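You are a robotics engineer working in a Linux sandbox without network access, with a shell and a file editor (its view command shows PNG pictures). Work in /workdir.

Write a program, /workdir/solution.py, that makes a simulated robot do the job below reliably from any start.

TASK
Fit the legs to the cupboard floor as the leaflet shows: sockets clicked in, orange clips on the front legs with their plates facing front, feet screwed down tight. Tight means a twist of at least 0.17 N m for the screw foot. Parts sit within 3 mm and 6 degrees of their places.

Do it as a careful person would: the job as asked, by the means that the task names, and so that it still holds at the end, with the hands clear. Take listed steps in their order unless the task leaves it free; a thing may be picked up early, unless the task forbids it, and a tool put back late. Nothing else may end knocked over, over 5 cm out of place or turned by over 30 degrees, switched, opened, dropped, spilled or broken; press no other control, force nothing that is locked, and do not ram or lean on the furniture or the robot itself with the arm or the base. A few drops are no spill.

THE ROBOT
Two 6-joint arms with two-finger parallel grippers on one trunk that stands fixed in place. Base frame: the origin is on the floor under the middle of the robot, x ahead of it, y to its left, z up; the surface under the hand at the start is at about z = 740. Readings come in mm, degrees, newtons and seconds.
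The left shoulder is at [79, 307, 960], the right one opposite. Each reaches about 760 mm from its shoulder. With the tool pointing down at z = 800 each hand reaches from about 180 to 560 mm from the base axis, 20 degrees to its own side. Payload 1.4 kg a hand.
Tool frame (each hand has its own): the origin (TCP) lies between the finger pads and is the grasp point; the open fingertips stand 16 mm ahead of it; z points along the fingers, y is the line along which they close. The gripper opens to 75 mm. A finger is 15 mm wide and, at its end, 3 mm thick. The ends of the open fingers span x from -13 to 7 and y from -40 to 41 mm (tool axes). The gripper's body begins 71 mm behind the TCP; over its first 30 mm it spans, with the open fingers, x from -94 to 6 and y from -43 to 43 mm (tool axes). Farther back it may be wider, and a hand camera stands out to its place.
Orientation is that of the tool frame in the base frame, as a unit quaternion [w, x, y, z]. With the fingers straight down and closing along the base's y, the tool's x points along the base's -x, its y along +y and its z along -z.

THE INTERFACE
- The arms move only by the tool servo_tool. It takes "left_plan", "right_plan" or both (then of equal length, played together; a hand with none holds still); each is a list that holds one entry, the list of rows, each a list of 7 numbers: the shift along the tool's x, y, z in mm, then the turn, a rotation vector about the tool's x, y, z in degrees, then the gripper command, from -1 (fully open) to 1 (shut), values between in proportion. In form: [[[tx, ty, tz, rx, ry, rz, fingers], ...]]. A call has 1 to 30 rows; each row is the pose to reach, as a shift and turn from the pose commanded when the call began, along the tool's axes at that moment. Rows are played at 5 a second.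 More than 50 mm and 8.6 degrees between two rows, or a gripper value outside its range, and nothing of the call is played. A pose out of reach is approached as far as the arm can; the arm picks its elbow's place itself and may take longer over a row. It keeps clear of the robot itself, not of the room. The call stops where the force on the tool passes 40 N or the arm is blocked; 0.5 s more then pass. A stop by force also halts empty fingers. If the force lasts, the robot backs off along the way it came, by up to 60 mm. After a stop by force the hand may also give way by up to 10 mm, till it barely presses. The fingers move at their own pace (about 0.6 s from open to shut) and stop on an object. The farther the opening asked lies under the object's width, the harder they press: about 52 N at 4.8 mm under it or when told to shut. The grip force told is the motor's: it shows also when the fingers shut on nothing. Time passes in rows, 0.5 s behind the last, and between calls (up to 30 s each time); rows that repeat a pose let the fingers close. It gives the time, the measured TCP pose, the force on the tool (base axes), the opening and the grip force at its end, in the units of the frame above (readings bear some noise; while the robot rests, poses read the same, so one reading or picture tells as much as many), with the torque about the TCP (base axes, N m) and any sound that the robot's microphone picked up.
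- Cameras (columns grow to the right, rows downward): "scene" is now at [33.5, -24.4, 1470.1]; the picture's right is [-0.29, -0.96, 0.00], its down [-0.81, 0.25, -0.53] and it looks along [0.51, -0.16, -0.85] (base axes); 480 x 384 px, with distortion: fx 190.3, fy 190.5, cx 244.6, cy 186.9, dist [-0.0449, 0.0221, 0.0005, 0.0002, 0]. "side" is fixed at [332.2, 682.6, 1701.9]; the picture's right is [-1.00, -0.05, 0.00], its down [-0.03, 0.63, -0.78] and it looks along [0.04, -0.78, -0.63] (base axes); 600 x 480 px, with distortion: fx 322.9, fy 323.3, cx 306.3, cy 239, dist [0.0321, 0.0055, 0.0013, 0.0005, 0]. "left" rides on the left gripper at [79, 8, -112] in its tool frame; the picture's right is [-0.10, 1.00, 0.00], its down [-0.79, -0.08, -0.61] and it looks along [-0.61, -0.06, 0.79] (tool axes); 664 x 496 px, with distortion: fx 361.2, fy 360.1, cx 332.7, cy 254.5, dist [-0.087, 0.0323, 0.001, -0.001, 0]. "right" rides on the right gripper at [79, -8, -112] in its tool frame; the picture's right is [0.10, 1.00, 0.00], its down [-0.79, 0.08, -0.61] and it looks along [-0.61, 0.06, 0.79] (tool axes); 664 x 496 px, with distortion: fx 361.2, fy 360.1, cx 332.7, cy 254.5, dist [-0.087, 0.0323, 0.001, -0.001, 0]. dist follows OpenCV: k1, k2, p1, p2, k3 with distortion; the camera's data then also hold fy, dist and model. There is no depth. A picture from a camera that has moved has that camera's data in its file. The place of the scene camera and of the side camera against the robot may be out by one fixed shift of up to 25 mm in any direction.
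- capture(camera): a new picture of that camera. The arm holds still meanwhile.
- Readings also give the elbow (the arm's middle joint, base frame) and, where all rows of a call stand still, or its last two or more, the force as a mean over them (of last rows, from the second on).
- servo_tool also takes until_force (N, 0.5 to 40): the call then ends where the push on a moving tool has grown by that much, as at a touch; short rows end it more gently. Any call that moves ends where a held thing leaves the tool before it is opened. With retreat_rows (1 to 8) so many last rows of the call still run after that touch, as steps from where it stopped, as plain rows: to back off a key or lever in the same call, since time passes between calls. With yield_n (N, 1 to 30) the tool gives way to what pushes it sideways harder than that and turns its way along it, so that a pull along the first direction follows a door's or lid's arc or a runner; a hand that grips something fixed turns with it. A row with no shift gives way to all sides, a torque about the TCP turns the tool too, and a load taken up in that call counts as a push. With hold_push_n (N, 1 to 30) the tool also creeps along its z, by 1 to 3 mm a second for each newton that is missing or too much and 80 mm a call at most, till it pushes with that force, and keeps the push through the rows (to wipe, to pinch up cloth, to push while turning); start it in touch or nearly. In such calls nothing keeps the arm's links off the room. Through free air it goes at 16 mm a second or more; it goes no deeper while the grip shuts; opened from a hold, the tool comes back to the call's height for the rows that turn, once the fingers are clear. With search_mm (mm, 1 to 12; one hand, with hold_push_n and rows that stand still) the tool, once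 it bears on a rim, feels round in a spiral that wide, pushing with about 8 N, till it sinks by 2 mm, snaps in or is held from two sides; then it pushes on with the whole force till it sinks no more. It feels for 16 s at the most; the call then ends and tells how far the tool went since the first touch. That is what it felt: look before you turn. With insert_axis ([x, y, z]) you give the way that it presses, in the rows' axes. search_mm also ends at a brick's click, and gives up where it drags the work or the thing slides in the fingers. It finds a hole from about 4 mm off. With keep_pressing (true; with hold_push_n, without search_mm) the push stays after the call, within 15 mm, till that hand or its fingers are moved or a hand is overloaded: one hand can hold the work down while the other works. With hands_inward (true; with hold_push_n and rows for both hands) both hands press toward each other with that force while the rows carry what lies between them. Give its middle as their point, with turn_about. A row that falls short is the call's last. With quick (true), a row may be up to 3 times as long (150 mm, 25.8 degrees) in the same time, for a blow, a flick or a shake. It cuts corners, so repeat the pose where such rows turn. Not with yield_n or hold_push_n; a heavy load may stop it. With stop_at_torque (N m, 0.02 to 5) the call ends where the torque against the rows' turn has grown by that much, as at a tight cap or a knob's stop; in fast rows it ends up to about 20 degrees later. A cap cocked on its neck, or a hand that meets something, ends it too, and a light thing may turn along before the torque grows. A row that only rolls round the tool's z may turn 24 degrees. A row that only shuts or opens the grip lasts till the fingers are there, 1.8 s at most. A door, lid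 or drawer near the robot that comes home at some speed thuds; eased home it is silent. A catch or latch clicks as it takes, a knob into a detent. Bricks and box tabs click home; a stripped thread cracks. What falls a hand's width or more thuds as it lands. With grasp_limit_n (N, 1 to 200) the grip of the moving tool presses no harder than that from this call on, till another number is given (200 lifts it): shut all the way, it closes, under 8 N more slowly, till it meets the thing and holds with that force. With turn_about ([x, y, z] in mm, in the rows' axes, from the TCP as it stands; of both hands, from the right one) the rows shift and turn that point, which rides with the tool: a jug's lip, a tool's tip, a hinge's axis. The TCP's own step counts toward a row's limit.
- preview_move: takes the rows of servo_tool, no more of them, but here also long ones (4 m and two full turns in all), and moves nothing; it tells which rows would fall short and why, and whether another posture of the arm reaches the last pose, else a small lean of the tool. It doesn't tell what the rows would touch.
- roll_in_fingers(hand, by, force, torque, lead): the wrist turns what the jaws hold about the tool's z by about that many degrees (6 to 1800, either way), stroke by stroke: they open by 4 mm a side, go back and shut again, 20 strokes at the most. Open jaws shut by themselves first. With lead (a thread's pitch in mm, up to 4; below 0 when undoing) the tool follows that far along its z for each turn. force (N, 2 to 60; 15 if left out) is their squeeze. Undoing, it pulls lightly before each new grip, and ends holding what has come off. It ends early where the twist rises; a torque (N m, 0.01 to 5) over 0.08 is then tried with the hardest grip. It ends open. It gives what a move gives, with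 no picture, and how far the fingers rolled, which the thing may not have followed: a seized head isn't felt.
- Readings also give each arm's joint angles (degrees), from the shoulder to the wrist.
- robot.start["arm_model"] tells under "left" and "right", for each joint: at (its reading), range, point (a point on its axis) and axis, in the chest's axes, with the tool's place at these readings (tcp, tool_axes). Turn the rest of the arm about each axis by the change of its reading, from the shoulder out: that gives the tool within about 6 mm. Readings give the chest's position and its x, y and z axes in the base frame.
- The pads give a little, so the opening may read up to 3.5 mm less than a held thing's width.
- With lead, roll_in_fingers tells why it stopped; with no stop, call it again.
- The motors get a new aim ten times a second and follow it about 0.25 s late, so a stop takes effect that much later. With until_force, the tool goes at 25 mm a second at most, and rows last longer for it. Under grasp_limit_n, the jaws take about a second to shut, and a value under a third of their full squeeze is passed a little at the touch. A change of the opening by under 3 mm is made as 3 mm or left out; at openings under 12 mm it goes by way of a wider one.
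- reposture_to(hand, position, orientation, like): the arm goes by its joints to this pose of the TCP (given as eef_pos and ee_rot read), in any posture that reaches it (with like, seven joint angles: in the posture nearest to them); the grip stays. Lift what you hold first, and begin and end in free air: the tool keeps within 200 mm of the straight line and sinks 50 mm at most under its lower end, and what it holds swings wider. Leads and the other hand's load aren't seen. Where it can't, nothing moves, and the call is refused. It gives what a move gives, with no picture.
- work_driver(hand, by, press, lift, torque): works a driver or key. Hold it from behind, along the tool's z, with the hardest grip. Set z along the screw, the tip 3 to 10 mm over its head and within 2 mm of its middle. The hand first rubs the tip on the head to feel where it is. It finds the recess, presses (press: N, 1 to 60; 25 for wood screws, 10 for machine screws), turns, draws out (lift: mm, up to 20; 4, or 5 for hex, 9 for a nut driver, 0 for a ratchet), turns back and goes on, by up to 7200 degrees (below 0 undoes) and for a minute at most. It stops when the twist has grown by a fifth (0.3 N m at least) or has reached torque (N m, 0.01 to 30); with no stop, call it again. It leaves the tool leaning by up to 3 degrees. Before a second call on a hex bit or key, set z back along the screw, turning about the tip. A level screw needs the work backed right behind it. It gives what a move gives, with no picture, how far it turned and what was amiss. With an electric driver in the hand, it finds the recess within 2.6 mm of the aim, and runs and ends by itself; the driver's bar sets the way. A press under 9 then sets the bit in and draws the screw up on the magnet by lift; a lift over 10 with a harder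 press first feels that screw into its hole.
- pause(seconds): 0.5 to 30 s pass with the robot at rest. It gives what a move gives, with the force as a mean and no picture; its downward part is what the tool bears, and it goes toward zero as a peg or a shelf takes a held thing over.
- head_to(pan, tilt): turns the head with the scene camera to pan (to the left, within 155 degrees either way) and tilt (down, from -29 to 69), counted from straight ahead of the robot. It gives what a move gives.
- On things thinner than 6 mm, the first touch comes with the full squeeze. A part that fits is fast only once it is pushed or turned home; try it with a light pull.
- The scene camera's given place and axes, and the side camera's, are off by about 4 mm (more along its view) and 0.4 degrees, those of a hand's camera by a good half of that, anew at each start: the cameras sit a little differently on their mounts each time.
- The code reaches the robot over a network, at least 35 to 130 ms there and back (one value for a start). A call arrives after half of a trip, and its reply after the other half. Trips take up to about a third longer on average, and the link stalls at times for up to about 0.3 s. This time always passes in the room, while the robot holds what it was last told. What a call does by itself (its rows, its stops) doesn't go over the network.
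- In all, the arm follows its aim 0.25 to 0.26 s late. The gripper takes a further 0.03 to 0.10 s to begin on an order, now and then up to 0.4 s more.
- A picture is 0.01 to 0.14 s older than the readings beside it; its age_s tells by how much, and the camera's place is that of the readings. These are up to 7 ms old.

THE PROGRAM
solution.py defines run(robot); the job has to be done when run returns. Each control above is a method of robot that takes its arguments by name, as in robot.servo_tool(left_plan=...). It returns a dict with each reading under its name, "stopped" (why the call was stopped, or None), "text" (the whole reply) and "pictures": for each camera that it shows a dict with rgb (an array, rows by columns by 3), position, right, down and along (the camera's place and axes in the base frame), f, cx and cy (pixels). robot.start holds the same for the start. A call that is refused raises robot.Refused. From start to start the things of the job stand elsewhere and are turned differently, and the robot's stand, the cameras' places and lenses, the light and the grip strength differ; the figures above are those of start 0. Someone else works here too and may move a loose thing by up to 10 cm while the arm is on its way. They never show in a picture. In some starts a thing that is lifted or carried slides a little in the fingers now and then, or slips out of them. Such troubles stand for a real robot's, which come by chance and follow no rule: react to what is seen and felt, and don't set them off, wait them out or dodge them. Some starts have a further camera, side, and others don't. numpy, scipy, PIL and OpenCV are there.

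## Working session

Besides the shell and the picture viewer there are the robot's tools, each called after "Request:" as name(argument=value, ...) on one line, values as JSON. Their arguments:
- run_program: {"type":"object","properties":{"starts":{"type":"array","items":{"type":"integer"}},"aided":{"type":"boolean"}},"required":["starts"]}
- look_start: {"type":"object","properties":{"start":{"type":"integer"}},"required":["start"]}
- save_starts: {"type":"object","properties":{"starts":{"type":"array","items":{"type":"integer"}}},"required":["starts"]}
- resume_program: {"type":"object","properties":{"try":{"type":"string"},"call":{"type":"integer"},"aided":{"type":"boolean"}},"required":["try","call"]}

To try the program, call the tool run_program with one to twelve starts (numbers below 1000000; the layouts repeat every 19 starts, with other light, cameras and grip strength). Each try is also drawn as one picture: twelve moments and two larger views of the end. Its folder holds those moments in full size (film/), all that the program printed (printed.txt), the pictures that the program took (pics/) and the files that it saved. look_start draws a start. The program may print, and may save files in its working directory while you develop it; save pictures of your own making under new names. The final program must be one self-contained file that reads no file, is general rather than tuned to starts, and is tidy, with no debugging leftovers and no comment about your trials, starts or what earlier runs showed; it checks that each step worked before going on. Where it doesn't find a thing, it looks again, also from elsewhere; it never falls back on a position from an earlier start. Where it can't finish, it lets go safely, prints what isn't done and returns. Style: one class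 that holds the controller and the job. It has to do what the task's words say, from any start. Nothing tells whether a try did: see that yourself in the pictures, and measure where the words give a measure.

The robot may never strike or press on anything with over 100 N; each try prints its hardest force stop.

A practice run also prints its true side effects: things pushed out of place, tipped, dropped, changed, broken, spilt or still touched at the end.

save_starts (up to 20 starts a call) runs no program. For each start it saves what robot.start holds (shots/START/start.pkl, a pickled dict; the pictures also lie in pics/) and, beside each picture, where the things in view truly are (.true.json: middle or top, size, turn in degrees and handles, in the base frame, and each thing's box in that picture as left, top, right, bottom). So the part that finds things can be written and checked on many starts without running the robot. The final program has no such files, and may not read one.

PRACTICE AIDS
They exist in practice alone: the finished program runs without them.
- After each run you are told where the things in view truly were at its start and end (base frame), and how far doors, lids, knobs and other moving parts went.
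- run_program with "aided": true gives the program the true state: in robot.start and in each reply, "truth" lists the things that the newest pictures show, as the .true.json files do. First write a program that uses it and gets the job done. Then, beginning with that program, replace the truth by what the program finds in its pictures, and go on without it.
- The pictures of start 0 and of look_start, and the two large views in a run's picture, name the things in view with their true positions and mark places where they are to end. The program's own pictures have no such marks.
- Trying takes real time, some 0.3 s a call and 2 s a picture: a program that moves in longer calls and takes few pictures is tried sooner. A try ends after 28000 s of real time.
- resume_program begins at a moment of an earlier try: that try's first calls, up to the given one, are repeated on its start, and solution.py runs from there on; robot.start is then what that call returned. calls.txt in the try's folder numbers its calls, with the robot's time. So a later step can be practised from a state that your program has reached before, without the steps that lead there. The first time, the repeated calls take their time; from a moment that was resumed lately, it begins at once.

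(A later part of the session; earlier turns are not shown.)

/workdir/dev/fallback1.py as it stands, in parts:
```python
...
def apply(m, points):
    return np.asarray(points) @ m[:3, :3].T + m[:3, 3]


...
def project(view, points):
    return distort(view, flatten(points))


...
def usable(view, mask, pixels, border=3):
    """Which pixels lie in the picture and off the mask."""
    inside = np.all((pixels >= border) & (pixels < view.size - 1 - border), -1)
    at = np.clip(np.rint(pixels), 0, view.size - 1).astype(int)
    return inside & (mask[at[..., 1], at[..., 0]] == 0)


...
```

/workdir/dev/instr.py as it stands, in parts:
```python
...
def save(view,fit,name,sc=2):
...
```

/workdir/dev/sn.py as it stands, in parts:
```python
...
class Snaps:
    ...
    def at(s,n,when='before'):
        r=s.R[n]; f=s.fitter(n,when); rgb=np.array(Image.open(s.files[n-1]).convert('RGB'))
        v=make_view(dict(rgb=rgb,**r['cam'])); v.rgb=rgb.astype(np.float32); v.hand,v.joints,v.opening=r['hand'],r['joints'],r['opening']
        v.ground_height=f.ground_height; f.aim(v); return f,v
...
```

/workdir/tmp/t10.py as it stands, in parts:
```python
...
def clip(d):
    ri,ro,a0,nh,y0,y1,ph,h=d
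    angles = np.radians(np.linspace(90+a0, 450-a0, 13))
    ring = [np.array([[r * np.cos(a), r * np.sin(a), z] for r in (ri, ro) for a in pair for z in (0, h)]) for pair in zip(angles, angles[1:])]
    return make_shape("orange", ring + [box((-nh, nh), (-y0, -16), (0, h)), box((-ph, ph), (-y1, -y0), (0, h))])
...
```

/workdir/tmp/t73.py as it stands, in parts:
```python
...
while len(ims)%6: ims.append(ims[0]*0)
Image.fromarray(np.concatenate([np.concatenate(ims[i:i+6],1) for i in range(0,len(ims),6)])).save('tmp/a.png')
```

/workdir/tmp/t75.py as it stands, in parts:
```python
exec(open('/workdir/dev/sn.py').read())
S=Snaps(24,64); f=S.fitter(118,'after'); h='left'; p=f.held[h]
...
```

Request:
run_program(starts=[76,77,78,79,81,84], aided=true)

```text
start 76: the program ran to its end; ended at 1764 s after 884 calls; force stops 0; side effects: none; picture: runs/026_start76/film.png
truly, at the start (base frame, mm): cupboard floor middle [453.0, -126.0, 749.0], turned -9.0 degrees; cabinet leg middle [296.0, -362.0, 786.0], turned -77.0 degrees; cabinet leg middle [411.0, -320.0, 786.0], turned -78.0 degrees; cabinet leg middle [485.0, -320.0, 786.0], turned -76.0 degrees; cabinet leg middle [559.0, -349.0, 786.0], turned -68.0 degrees; plinth clip middle [364.0, -406.0, 748.0], turned -86.0 degrees; plinth clip middle [442.0, -418.0, 748.0], turned -133.0 degrees; leg socket middle [326.0, 128.0, 757.0], turned -90.0 degrees; screw foot middle [544.0, 157.0, 756.0], turned 21.0 degrees; leg socket middle [401.0, 74.0, 757.0], turned -102.0 degrees; screw foot middle [437.0, 151.0, 756.0], turned 75.0 degrees; leg socket middle [486.0, 73.0, 757.0], turned -76.0 degrees; screw foot middle [692.0, 97.0, 756.0], turned 54.0 degrees; leg socket middle [579.0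, 76.0, 757.0], turned -97.0 degrees; screw foot middle [517.0, 265.0, 756.0], turned 35.0 degrees; star knob middle [386.0, 390.0, 832.0], turned -90.0 degrees
truly, at the end (base frame, mm): cupboard floor middle [454.0, -125.0, 749.0], turned -9.0 degrees; cabinet leg middle [296.0, -362.0, 786.0], turned -77.0 degrees; cabinet leg middle [411.0, -320.0, 786.0], turned -78.0 degrees; cabinet leg middle [485.0, -320.0, 786.0], turned -76.0 degrees; cabinet leg middle [559.0, -349.0, 786.0], turned -68.0 degrees; plinth clip middle [364.0, -406.0, 748.0], turned -86.0 degrees; plinth clip middle [442.0, -418.0, 748.0], turned -133.0 degrees; leg socket middle [338.0, -183.0, 766.0], turned -99.0 degrees; screw foot middle [544.0, 157.0, 756.0], turned 21.0 degrees; leg socket middle [546.0, -217.0, 766.0], turned -99.0 degrees; screw foot middle [437.0, 151.0, 756.0], turned 75.0 degrees; leg socket middle [442.0, 27.0, 766.0], turned -58.0 degrees; screw foot middle [692.0, 97.0, 756.0], turned 54.0 degrees; leg socket middle [363.0, -25.0, 766.0], turned 81.0 degrees; screw foot middle [517.0, 265.0, 756.0], turned 35.0 degrees; star knob middle [386.0, 390.0, 832.0], turned -90.0 degrees

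start 77: the program ran to its end; ended at 457 s after 279 calls; force stops 0; side effects: none; picture: runs/026_start77/film.png
truly, at the start (base frame, mm): cupboard floor middle [356.0, 87.0, 749.0], turned -13.0 degrees; cabinet leg middle [193.0, -142.0, 786.0], turned -55.0 degrees; cabinet leg middle [278.0, -112.0, 786.0], turned -102.0 degrees; cabinet leg middle [362.0, -107.0, 786.0], turned -84.0 degrees; cabinet leg middle [486.0, -165.0, 786.0], turned -70.0 degrees; plinth clip middle [278.0, -182.0, 748.0], turned -81.0 degrees; plinth clip middle [399.0, -176.0, 748.0], turned -146.0 degrees; leg socket middle [224.0, 316.0, 757.0], turned -90.0 degrees; screw foot middle [229.0, 395.0, 756.0], turned -164.0 degrees; leg socket middle [308.0, 291.0, 757.0], turned -97.0 degrees; screw foot middle [442.0, 402.0, 756.0], turned -98.0 degrees; leg socket middle [397.0, 289.0, 757.0], turned -90.0 degrees; screw foot middle [339.0, 394.0, 756.0], turned 139.0 degrees; leg socket middle [528.0, 309.0, 757.0], turned -89.0 degrees; screw foot middle [584.0, 397.0, 756.0], turned 105.0 degrees; star knob middle [286.0, 590.0, 832.0], turned -90.0 degrees
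truly, at the end (base frame, mm): cupboard floor middle [357.0, 88.0, 749.0], turned -13.0 degrees; cabinet leg middle [193.0, -142.0, 786.0], turned -55.0 degrees; cabinet leg middle [278.0, -112.0, 786.0], turned -102.0 degrees; cabinet leg middle [362.0, -107.0, 786.0], turned -84.0 degrees; cabinet leg middle [486.0, -165.0, 786.0], turned -70.0 degrees; plinth clip middle [278.0, -182.0, 748.0], turned -81.0 degrees; plinth clip middle [399.0, -176.0, 748.0], turned -146.0 degrees; leg socket middle [237.0, 37.0, 766.0], turned -103.0 degrees; screw foot middle [229.0, 395.0, 756.0], turned -164.0 degrees; leg socket middle [273.0, 193.0, 766.0], turned -103.0 degrees; screw foot middle [442.0, 402.0, 756.0], turned -98.0 degrees; leg socket middle [442.0, -9.0, 766.0], turned -13.0 degrees; screw foot middle [339.0, 394.0, 756.0], turned 139.0 degrees; leg socket middle [478.0, 147.0, 766.0], turned -103.0 degrees; screw foot middle [584.0, 397.0, 756.0], turned 105.0 degrees; star knob middle [286.0, 590.0, 832.0], turned -90.0 degrees

start 78: the program ran to its end; ended at 495 s after 305 calls; force stops 0; side effects: none; picture: runs/026_start78/film.png
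truly, at the start (base frame, mm): cupboard floor middle [327.0, -108.0, 749.0], turned -86.0 degrees; cabinet leg middle [204.0, -326.0, 786.0], turned -94.0 degrees; cabinet leg middle [337.0, -324.0, 786.0], turned -78.0 degrees; cabinet leg middle [405.0, -312.0, 786.0], turned 31.0 degrees; cabinet leg middle [514.0, -268.0, 786.0], turned -52.0 degrees; plinth clip middle [241.0, -412.0, 748.0], turned -72.0 degrees; plinth clip middle [419.0, -399.0, 748.0], turned -140.0 degrees; leg socket middle [214.0, 133.0, 757.0], turned -88.0 degrees; screw foot middle [210.0, 216.0, 756.0], turned 87.0 degrees; leg socket middle [309.0, 101.0, 757.0], turned -106.0 degrees; screw foot middle [333.0, 216.0, 756.0], turned -79.0 degrees; leg socket middle [384.0, 125.0, 757.0], turned -91.0 degrees; screw foot middle [606.0, 156.0, 756.0], turned 102.0 degrees; leg socket middle [494.0, 135.0, 757.0], turned -56.0 degrees; screw foot middle [436.0, 277.0, 756.0], turned 55.0 degrees; star knob middle [286.0, 390.0, 832.0], turned -90.0 degrees
truly, at the end (base frame, mm): cupboard floor middle [327.0, -107.0, 749.0], turned -86.0 degrees; cabinet leg middle [204.0, -326.0, 786.0], turned -94.0 degrees; cabinet leg middle [337.0, -324.0, 786.0], turned -78.0 degrees; cabinet leg middle [405.0, -312.0, 786.0], turned 31.0 degrees; cabinet leg middle [514.0, -268.0, 786.0], turned -52.0 degrees; plinth clip middle [241.0, -412.0, 748.0], turned -72.0 degrees; plinth clip middle [419.0, -399.0, 748.0], turned -140.0 degrees; leg socket middle [259.0, -217.0, 766.0], turned -86.0 degrees; screw foot middle [210.0, 216.0, 756.0], turned 87.0 degrees; leg socket middle [419.0, -206.0, 766.0], turned -176.0 degrees; screw foot middle [333.0, 216.0, 756.0], turned -79.0 degrees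; leg socket middle [245.0, -8.0, 766.0], turned 94.0 degrees; screw foot middle [606.0, 156.0, 756.0], turned 102.0 degrees; leg socket middle [404.0, 3.0, 766.0], turned -86.0 degrees; screw foot middle [436.0, 277.0, 756.0], turned 55.0 degrees; star knob middle [286.0, 390.0, 832.0], turned -90.0 degrees

start 79: the program ran to its end; ended at 1667 s after 832 calls; force stops 0; side effects: none; picture: runs/026_start79/film.png
truly, at the start (base frame, mm): cupboard floor middle [356.0, -118.0, 749.0], turned -88.0 degrees; cabinet leg middle [278.0, -317.0, 786.0], turned -101.0 degrees; cabinet leg middle [356.0, -321.0, 786.0], turned -92.0 degrees; cabinet leg middle [439.0, -315.0, 786.0], turned -87.0 degrees; cabinet leg middle [525.0, -363.0, 786.0], turned -49.0 degrees; plinth clip middle [281.0, -388.0, 748.0], turned -82.0 degrees; plinth clip middle [378.0, -391.0, 748.0], turned -147.0 degrees; leg socket middle [252.0, 112.0, 757.0], turned -97.0 degrees; screw foot middle [351.0, 196.0, 756.0], turned -6.0 degrees; leg socket middle [364.0, 97.0, 757.0], turned 176.0 degrees; screw foot middle [264.0, 209.0, 756.0], turned 8.0 degrees; leg socket middle [441.0, 94.0, 757.0], turned -83.0 degrees; screw foot middle [680.0, 139.0, 756.0], turned 111.0 degrees; leg socket middle [518.0, 128.0, 757.0], turned -80.0 degrees; screw foot middle [522.0, 211.0, 756.0], turned 112.0 degrees; star knob middle [336.0, 390.0, 832.0], turned -90.0 degrees
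truly, at the end (base frame, mm): cupboard floor middle [356.0, -119.0, 749.0], turned -88.0 degrees; cabinet leg middle [278.0, -317.0, 786.0], turned -101.0 degrees; cabinet leg middle [356.0, -321.0, 786.0], turned -92.0 degrees; cabinet leg middle [439.0, -315.0, 786.0], turned -87.0 degrees; cabinet leg middle [525.0, -363.0, 786.0], turned -49.0 degrees; plinth clip middle [281.0, -388.0, 748.0], turned -82.0 degrees; plinth clip middle [378.0, -391.0, 748.0], turned -147.0 degrees; leg socket middle [444.0, -220.0, 766.0], turned -178.0 degrees; screw foot middle [351.0, 196.0, 756.0], turned -6.0 degrees; leg socket middle [437.0, -11.0, 766.0], turned -178.0 degrees; screw foot middle [264.0, 209.0, 756.0], turned 8.0 degrees; leg socket middle [277.0, -16.0, 766.0], turned -178.0 degrees; screw foot middle [680.0, 139.0, 756.0], turned 111.0 degrees; leg socket middle [327.0, -114.0, 775.0], turned -90.0 degrees; screw foot middle [522.0, 211.0, 756.0], turned 112.0 degrees; star knob middle [336.0, 390.0, 832.0], turned -90.0 degrees

start 81: the program ran to its end; ended at 1261 s after 650 calls; force stops 0; side effects: none; picture: runs/026_start81/film.png
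truly, at the start (base frame, mm): cupboard floor middle [345.0, -15.0, 749.0], turned -90.0 degrees; cabinet leg middle [202.0, -270.0, 786.0], turned -68.0 degrees; cabinet leg middle [269.0, -206.0, 786.0], turned -83.0 degrees; cabinet leg middle [396.0, -211.0, 786.0], turned -80.0 degrees; cabinet leg middle [497.0, -207.0, 786.0], turned -45.0 degrees; plinth clip middle [299.0, -294.0, 748.0], turned -80.0 degrees; plinth clip middle [489.0, -302.0, 748.0], turned -122.0 degrees; leg socket middle [221.0, 217.0, 757.0], turned -166.0 degrees; screw foot middle [201.0, 301.0, 756.0], turned 140.0 degrees; leg socket middle [311.0, 233.0, 757.0], turned -92.0 degrees; screw foot middle [458.0, 382.0, 756.0], turned -25.0 degrees; leg socket middle [387.0, 214.0, 757.0], turned -110.0 degrees; screw foot middle [360.0, 317.0, 756.0], turned 136.0 degrees; leg socket middle [473.0, 245.0, 757.0], turned -79.0 degrees; screw foot middle [621.0, 296.0, 756.0], turned -51.0 degrees; star knob middle [286.0, 490.0, 832.0], turned -90.0 degrees
truly, at the end (base frame, mm): cupboard floor middle [346.0, -15.0, 749.0], turned -90.0 degrees; cabinet leg middle [202.0, -270.0, 786.0], turned -68.0 degrees; cabinet leg middle [269.0, -206.0, 786.0], turned -83.0 degrees; cabinet leg middle [396.0, -211.0, 786.0], turned -80.0 degrees; cabinet leg middle [497.0, -207.0, 786.0], turned -45.0 degrees; plinth clip middle [299.0, -294.0, 748.0], turned -80.0 degrees; plinth clip middle [489.0, -302.0, 748.0], turned -122.0 degrees; leg socket middle [430.0, -120.0, 766.0], turned -180.0 degrees; screw foot middle [201.0, 301.0, 756.0], turned 140.0 degrees; leg socket middle [430.0, 90.0, 766.0], turned -90.0 degrees; screw foot middle [458.0, 382.0, 756.0], turned -25.0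 degrees; leg socket middle [270.0, -120.0, 766.0], turned -180.0 degrees; screw foot middle [360.0, 317.0, 756.0], turned 136.0 degrees; leg socket middle [494.0, 166.0, 766.0], turned 84.0 degrees; screw foot middle [621.0, 296.0, 756.0], turned -51.0 degrees; star knob middle [286.0, 490.0, 832.0], turned -90.0 degrees

start 84: the program ran to its end; ended at 342 s after 219 calls; force stops 0; side effects: none; picture: runs/026_start84/film.png
truly, at the start (base frame, mm): cupboard floor middle [300.0, 40.0, 749.0], turned -87.0 degrees; cabinet leg middle [215.0, -224.0, 786.0], turned -80.0 degrees; cabinet leg middle [253.0, -159.0, 786.0], turned -80.0 degrees; cabinet leg middle [404.0, -149.0, 786.0], turned -89.0 degrees; cabinet leg middle [588.0, -132.0, 786.0], turned -13.0 degrees; plinth clip middle [296.0, -229.0, 748.0], turned -99.0 degrees; plinth clip middle [496.0, -182.0, 748.0], turned -145.0 degrees; leg socket middle [226.0, 238.0, 757.0], turned -90.0 degrees; screw foot middle [178.0, 315.0, 756.0], turned -78.0 degrees; leg socket middle [307.0, 264.0, 757.0], turned -92.0 degrees; screw foot middle [426.0, 300.0, 756.0], turned -4.0 degrees; leg socket middle [502.0, 133.0, 757.0], turned -74.0 degrees; screw foot middle [409.0, 383.0, 756.0], turned -47.0 degrees; leg socket middle [514.0, 250.0, 757.0], turned -87.0 degrees; screw foot middle [508.0, 426.0, 756.0], turned -64.0 degrees; star knob middle [286.0, 540.0, 832.0], turned -90.0 degrees
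truly, at the end (base frame, mm): cupboard floor middle [300.0, 40.0, 749.0], turned -87.0 degrees; cabinet leg middle [215.0, -224.0, 786.0], turned -80.0 degrees; cabinet leg middle [253.0, -159.0, 786.0], turned -80.0 degrees; cabinet leg middle [404.0, -149.0, 786.0], turned -89.0 degrees; cabinet leg middle [588.0, -132.0, 786.0], turned -13.0 degrees; plinth clip middle [296.0, -229.0, 748.0], turned -99.0 degrees; plinth clip middle [496.0, -182.0, 748.0], turned -145.0 degrees; leg socket middle [220.0, 142.0, 766.0], turned -87.0 degrees; screw foot middle [178.0, 315.0, 756.0], turned -78.0 degrees; leg socket middle [230.0, -68.0, 766.0], turned -87.0 degrees; screw foot middle [426.0, 300.0, 756.0], turned -4.0 degrees; leg socket middle [390.0, -60.0, 766.0], turned -87.0 degrees; screw foot middle [409.0, 383.0, 756.0], turned -47.0 degrees; leg socket middle [380.0, 149.0, 766.0], turned -177.0 degrees; screw foot middle [508.0, 426.0, 756.0], turned -64.0 degrees; star knob middle [286.0, 540.0, 832.0], turned -90.0 degrees
```

```bash
cd /workdir && for s in 76 79 81; do echo == $s; grep -E "DROPPED|FOUND|SETBACK|RIGHTING|SETDOWN|PLAN" runs/026_start$s/log.txt | sed -n '5,$p' | grep -v slipped | sed -E 's/\(\[[-0-9., ]+\], 0\),? ?//g; s/\.0//g' | cut -c1-130 | uniq | head -34; done
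```

```text
== 76
PLAN socket [485.5  73.8] left -22.5 20 -> 2 cost 1.2 3.8s
DROPPED socket [399.5, 4.4, 884.3] # 65
FOUND socket [] 9.3s [([446, 25, 765], 34), ]
FOUND socket [] 11.7s [([446, 25, 765], 34), ]
FOUND socket [] 14.2s [([446, 25, 765], 34), ]
PLAN socket [400.4  73.9] right 30 25 -> 1 cost 1.5 2.3s
FOUND socket [] 8.8s [([446, 25, 765], 34), ]
FOUND socket [] 11.7s [([446, 25, 765], 34), ]
PLAN socket [326.3 128.5] right 52.5 20 -> 0 cost 1.5 1.3s
DROPPED socket [367.8, -97.5, 898.5] # 213
FOUND socket [([372, -78], -6, 0)] 12s [([446, 25, 765], 34)]
FOUND socket [] 10.7s [([446, 25, 765], 34), ]
FOUND socket [] 13.5s [([446, 25, 765], 34), ]
PLAN socket [371.9 -77.7] right 30 15 -> 0 cost 1.3 1.3s
FOUND socket [([444, 153], -18, 108)] 6.9s [([446, 25, 765], 34)]
FOUND socket [([761, -35], -121, 108)] 8.7s [([446, 25, 765], 34)]
PLAN socket [578.7  76.6] left -30 30 -> 2 cost 2.1 0.4s
DROPPED socket [443.3, -5.6, 892.2] # 326
FOUND socket [([571, 74], 30, 180)] 6.3s [([442, 27, 766], 29), ([570, 74, 757], 180)]
FOUND socket [([571, 75], 29, 180)] 7.9s [([442, 27, 766], 29), ([570, 74, 757], 180)]
SETBACK no hand can stand a fallen socket up # 338 p 106 631.1
FOUND socket [] 10.6s [([442, 27, 766], 29), ([570, 74, 757], 180)]
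FOUND socket [] 10.7s [([442, 27, 766], 29), ([570, 74, 757], 180)]
FOUND socket [] 13.5s [([442, 27, 766], 29), ([570, 74, 757], 180)]
RIGHTING socket 180 right 29.470784825071007 45 [ 405.4 -113.3  758. ] cost 2.2 1.1s
SETDOWN True [ 405.4 -129.5  788.5] # 415
FOUND socket [([413, -126], -158, 108)] 10.9s [([442, 27, 766], 29), ([406, -111, 782], 109)]
FOUND socket [([414, -126], -158, 108)] 12.3s [([442, 27, 766], 29), ([406, -111, 782], 109)]
FOUND socket [] 10.4s [([442, 27, 766], 29), ([406, -111, 782], 109)]
FOUND socket [] 14.3s [([442, 27, 766], 29), ([406, -111, 782], 109)]
RIGHTING socket 108 right -248.2641945499302 -30 [360.  80. 740.] cost 2.3 0.5s
SETDOWN True [360.   71.2 750. ] # 496
FOUND socket [([367, 91], 53, 0)] 10.1s [([442, 27, 766], 29)]
FOUND socket [] 10.3s [([442, 27, 766], 29), ]
== 79
PLAN socket [363.6  96.2] right 67.5 20 -> 3 cost 1.2 4.7s
DROPPED socket [397.3, 43.4, 892] # 66
FOUND socket [([378, 89], 23, 108)] 7.3s [([383, 75, 764], 109)]
FOUND socket [([378, 89], 23, 108)] 9.3s [([383, 75, 764], 109)]
PLAN socket [442.7  94.6] left 7.5 20 -> 0 cost 1.2 2.7s
PLAN socket [517.8 127.8] left -30 25 -> 2 cost 1.3 1.3s
DROPPED socket [488.9, 65.1, 886.1] # 116
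FOUND socket [] 7.2s [([383, 75, 764], 109), ([436, 38, 765], 34)]
FOUND socket [] 8.4s [([383, 75, 764], 109), ([436, 38, 765], 34)]
FOUND socket [] 14.5s [([383, 75, 764], 109), ([436, 38, 765], 34)]
PLAN socket [252.  111.1] right 90 20 -> 3 cost 2.6 0.7s
FOUND socket [] 6.3s [([383, 75, 764], 109), ([436, 38, 765], 34)]
FOUND socket [] 10.8s [([383, 75, 764], 109), ([436, 38, 765], 34)]
RIGHTING socket 108 right 113.35445959497378 45 [ 362.6 -169.   758. ] cost 3.2 0.7s
SETDOWN True [ 362.6 -177.8  768. ] # 266
FOUND socket [([356, -159], 31, 0)] 11.2s [([436, 38, 765], 34)]
FOUND socket [([269, 239], -1, 63)] 7.4s [([436, 38, 765], 34)]
FOUND socket [] 9.5s [([436, 38, 765], 34)]
FOUND socket [] 13s [([436, 38, 765], 34)]
PLAN socket [ 355.8 -159.4] right 52.5 20 -> 2 cost 1.3 0.5s
DROPPED socket [436.7, -8.5, 876.3] # 341
FOUND socket [([433, -28], 95, 0)] 10.2s [([436, 38, 765], 34)]
FOUND socket [([680, 112], -106, 63)] 6.4s [([436, 38, 765], 34)]
FOUND socket [] 6.9s [([436, 38, 765], 34)]
FOUND socket [] 12.9s [([436, 38, 765], 34)]
PLAN socket [433.4 -27.9] right 37.5 20 -> 2 cost 1.1 0.5s
FOUND socket [] 7s [([436, 45, 765], 34)]
FOUND socket [] 12.1s [([436, 45, 765], 34)]
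SETBACK a socket can't be found # 473 p 141 882.7
FOUND socket [([679, 113], -104, 63)] 5.5s [([436, 45, 765], 34)]
FOUND socket [] 6.2s [([436, 45, 765], 34)]
FOUND socket [] 11.2s [([436, 45, 765], 34)]
SETBACK a socket can't be found # 527 p 158 1001.4
FOUND socket [] 5.2s [([436, 45, 765], 34)]
== 81
PLAN socket [474.6 246.2] left -30 30 -> 3 cost 2.1 4s
DROPPED socket [499.7, 91.2, 889.1] # 65
FOUND socket [] 10.6s [([494, 166, 766], 131)]
FOUND socket [] 7.4s [([494, 166, 766], 131)]
FOUND socket [] 5.8s [([494, 166, 766], 131)]
PLAN socket [388.1 214.9] left 0 20 -> 1 cost 1.2 2.7s
FOUND socket [([499, 155], -161, 108)] 4.2s [([494, 166, 766], 131)]
FOUND socket [] 5.3s [([494, 166, 766], 131)]
FOUND socket [] 7s [([494, 166, 766], 131)]
PLAN socket [311.2 233.4] left -30 15 -> 2 cost 1.5 1.4s
DROPPED socket [356, 195.9, 893.6] # 206
FOUND socket [([337, 211], -2, 0), ([498, 160], -130, 63)] 10s [([494, 166, 766], 131)]
FOUND socket [] 10s [([494, 166, 766], 131)]
FOUND socket [([492, 181], -13, 63)] 9.6s [([494, 166, 766], 131)]
FOUND socket [] 9.8s [([494, 166, 766], 131)]
FOUND socket [] 12.5s [([494, 166, 766], 131)]
PLAN socket [337.2 210.9] left -30 15 -> 2 cost 1.3 1.5s
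FOUND socket [([494, 152], -172, 108)] 3.1s [([494, 166, 766], 131)]
FOUND socket [([494, 152], -172, 108)] 6.4s [([494, 166, 766], 131)]
PLAN socket [221.5 217.7] left 7.5 -5 -> 0 cost 3.8 0.6s
DROPPED socket [232.7, 203.4, 960.2] # 323
FOUND socket [([233, 200], -6, 0)] 6s [([494, 166, 766], 131)]
PLAN socket [233.2 200.2] left -37.5 0 -> 0 cost 3.5 0.5s
FOUND socket [([266, 84], -70, 0)] 3.9s [([494, 166, 766], 131)]
PLAN socket [266.3  83.7] right 67.5 20 -> 3 cost 1.1 0.7s
RIGHTING socket 108 left -261.8948482117264 -30 [351.3 -66.6 758. ] cost 2.8 0.6s
SETBACK a socket is not where it was # 384 p 120 725.2
FOUND socket [] 8.1s [([494, 166, 766], 131)]
FOUND socket [] 6s [([494, 166, 766], 131)]
FOUND socket [] 7.2s [([494, 166, 766], 131)]
SETBACK a socket can't be found # 443 p 139 823.9
FOUND socket [([495, 152], -173, 108)] 5.1s [([494, 166, 766], 131)]
FOUND socket [([489, 173], 6, 63)] 7.5s [([494, 166, 766], 131)]
RIGHTING socket 63 left -83.96358575031864 5 [351.2 -66.3 758. ] cost 1.7 0.7s
```

```bash
cd /workdir && cat > tmp/t76.py <<'EOF'
exec(open('/workdir/dev/sn.py').read())
ims=[]
def show(run,st,c,ns):
    S=Snaps(run,st); k=0
    for n in ns:
        f,v=S.at(n,'after'); q=apply(v.from_world,np.array(c)[None]); px=project(v,q)[0]; r=int(50*360/q[0,2])
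        if not usable(v,v.robot,px+np.array([[0,0],[r,0],[-r,0],[0,r],[0,-r]])*.6).all(): continue
        im=cv2.getRectSubPix(v.rgb,(2*r,2*r),tuple(px)); im=np.clip((im/np.percentile(im,99))**0.7*240,0,255).astype(np.uint8)
        im=cv2.resize(im[::-1,::-1],(200,200),interpolation=cv2.INTER_CUBIC).copy(); cv2.putText(im,f'{st}/{n}',(3,16),0,.55,(255,0,0),2); ims.append(im); k+=1
        if k==7: break
    while len(ims)%7: ims.append(ims[0]*0)
show(26,76,(446,25,765),range(25,60)); show(26,79,(436,38,765),range(38,80)); show(26,81,(494,166,766),range(25,70))
Image.fromarray(np.concatenate([np.concatenate(ims[i:i+7],1) for i in range(0,len(ims),7)])).save('tmp/a.png')
EOF
python3 tmp/t76.py; for s in 77 78 84; do echo == $s; grep -E "DROPPED|SETBACK|RIGHTING" runs/026_start$s/log.txt | grep -v slipped | cut -c1-70 | tr '\n' ';'; done
```

```text
== 77
DROPPED socket [474.2, 144.5, 821.3] # 64;DROPPED socket [304.6, 287.2, 884.5] # 103;DROPPED socket [436.7, 207.5, 895.5] # 141;RIGHTING socket 180 left 19.672838284837468 35.0 [308.5 106.  758. ] c;RIGHTING socket 108 right 53.27152926729809 50.0 [308.4 105.4 758. ] c;DROPPED socket [441.7, -4.7, 866.6] # 240;== 78
DROPPED socket [402.5, 37.5, 887.8] # 65;DROPPED socket [337.0, 76.2, 896.8] # 112;DROPPED socket [247.6, -19.1, 852.9] # 157;RIGHTING socket 180 left -90.10604949008501 -15.0 [ 347.9 -147.   758.;RIGHTING socket 108 right -60.03331968435176 -20.0 [ 347.4 -147.   758;DROPPED socket [317.9, -99.9, 888.8] # 271;== 84
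DROPPED socket [484.5, 87.7, 888.8] # 65;DROPPED socket [507.3, 239.0, 886.0] # 107;DROPPED socket [228.6, -73.9, 844.9] # 146;DROPPED socket [225.2, 134.6, 887.1] # 188;
```

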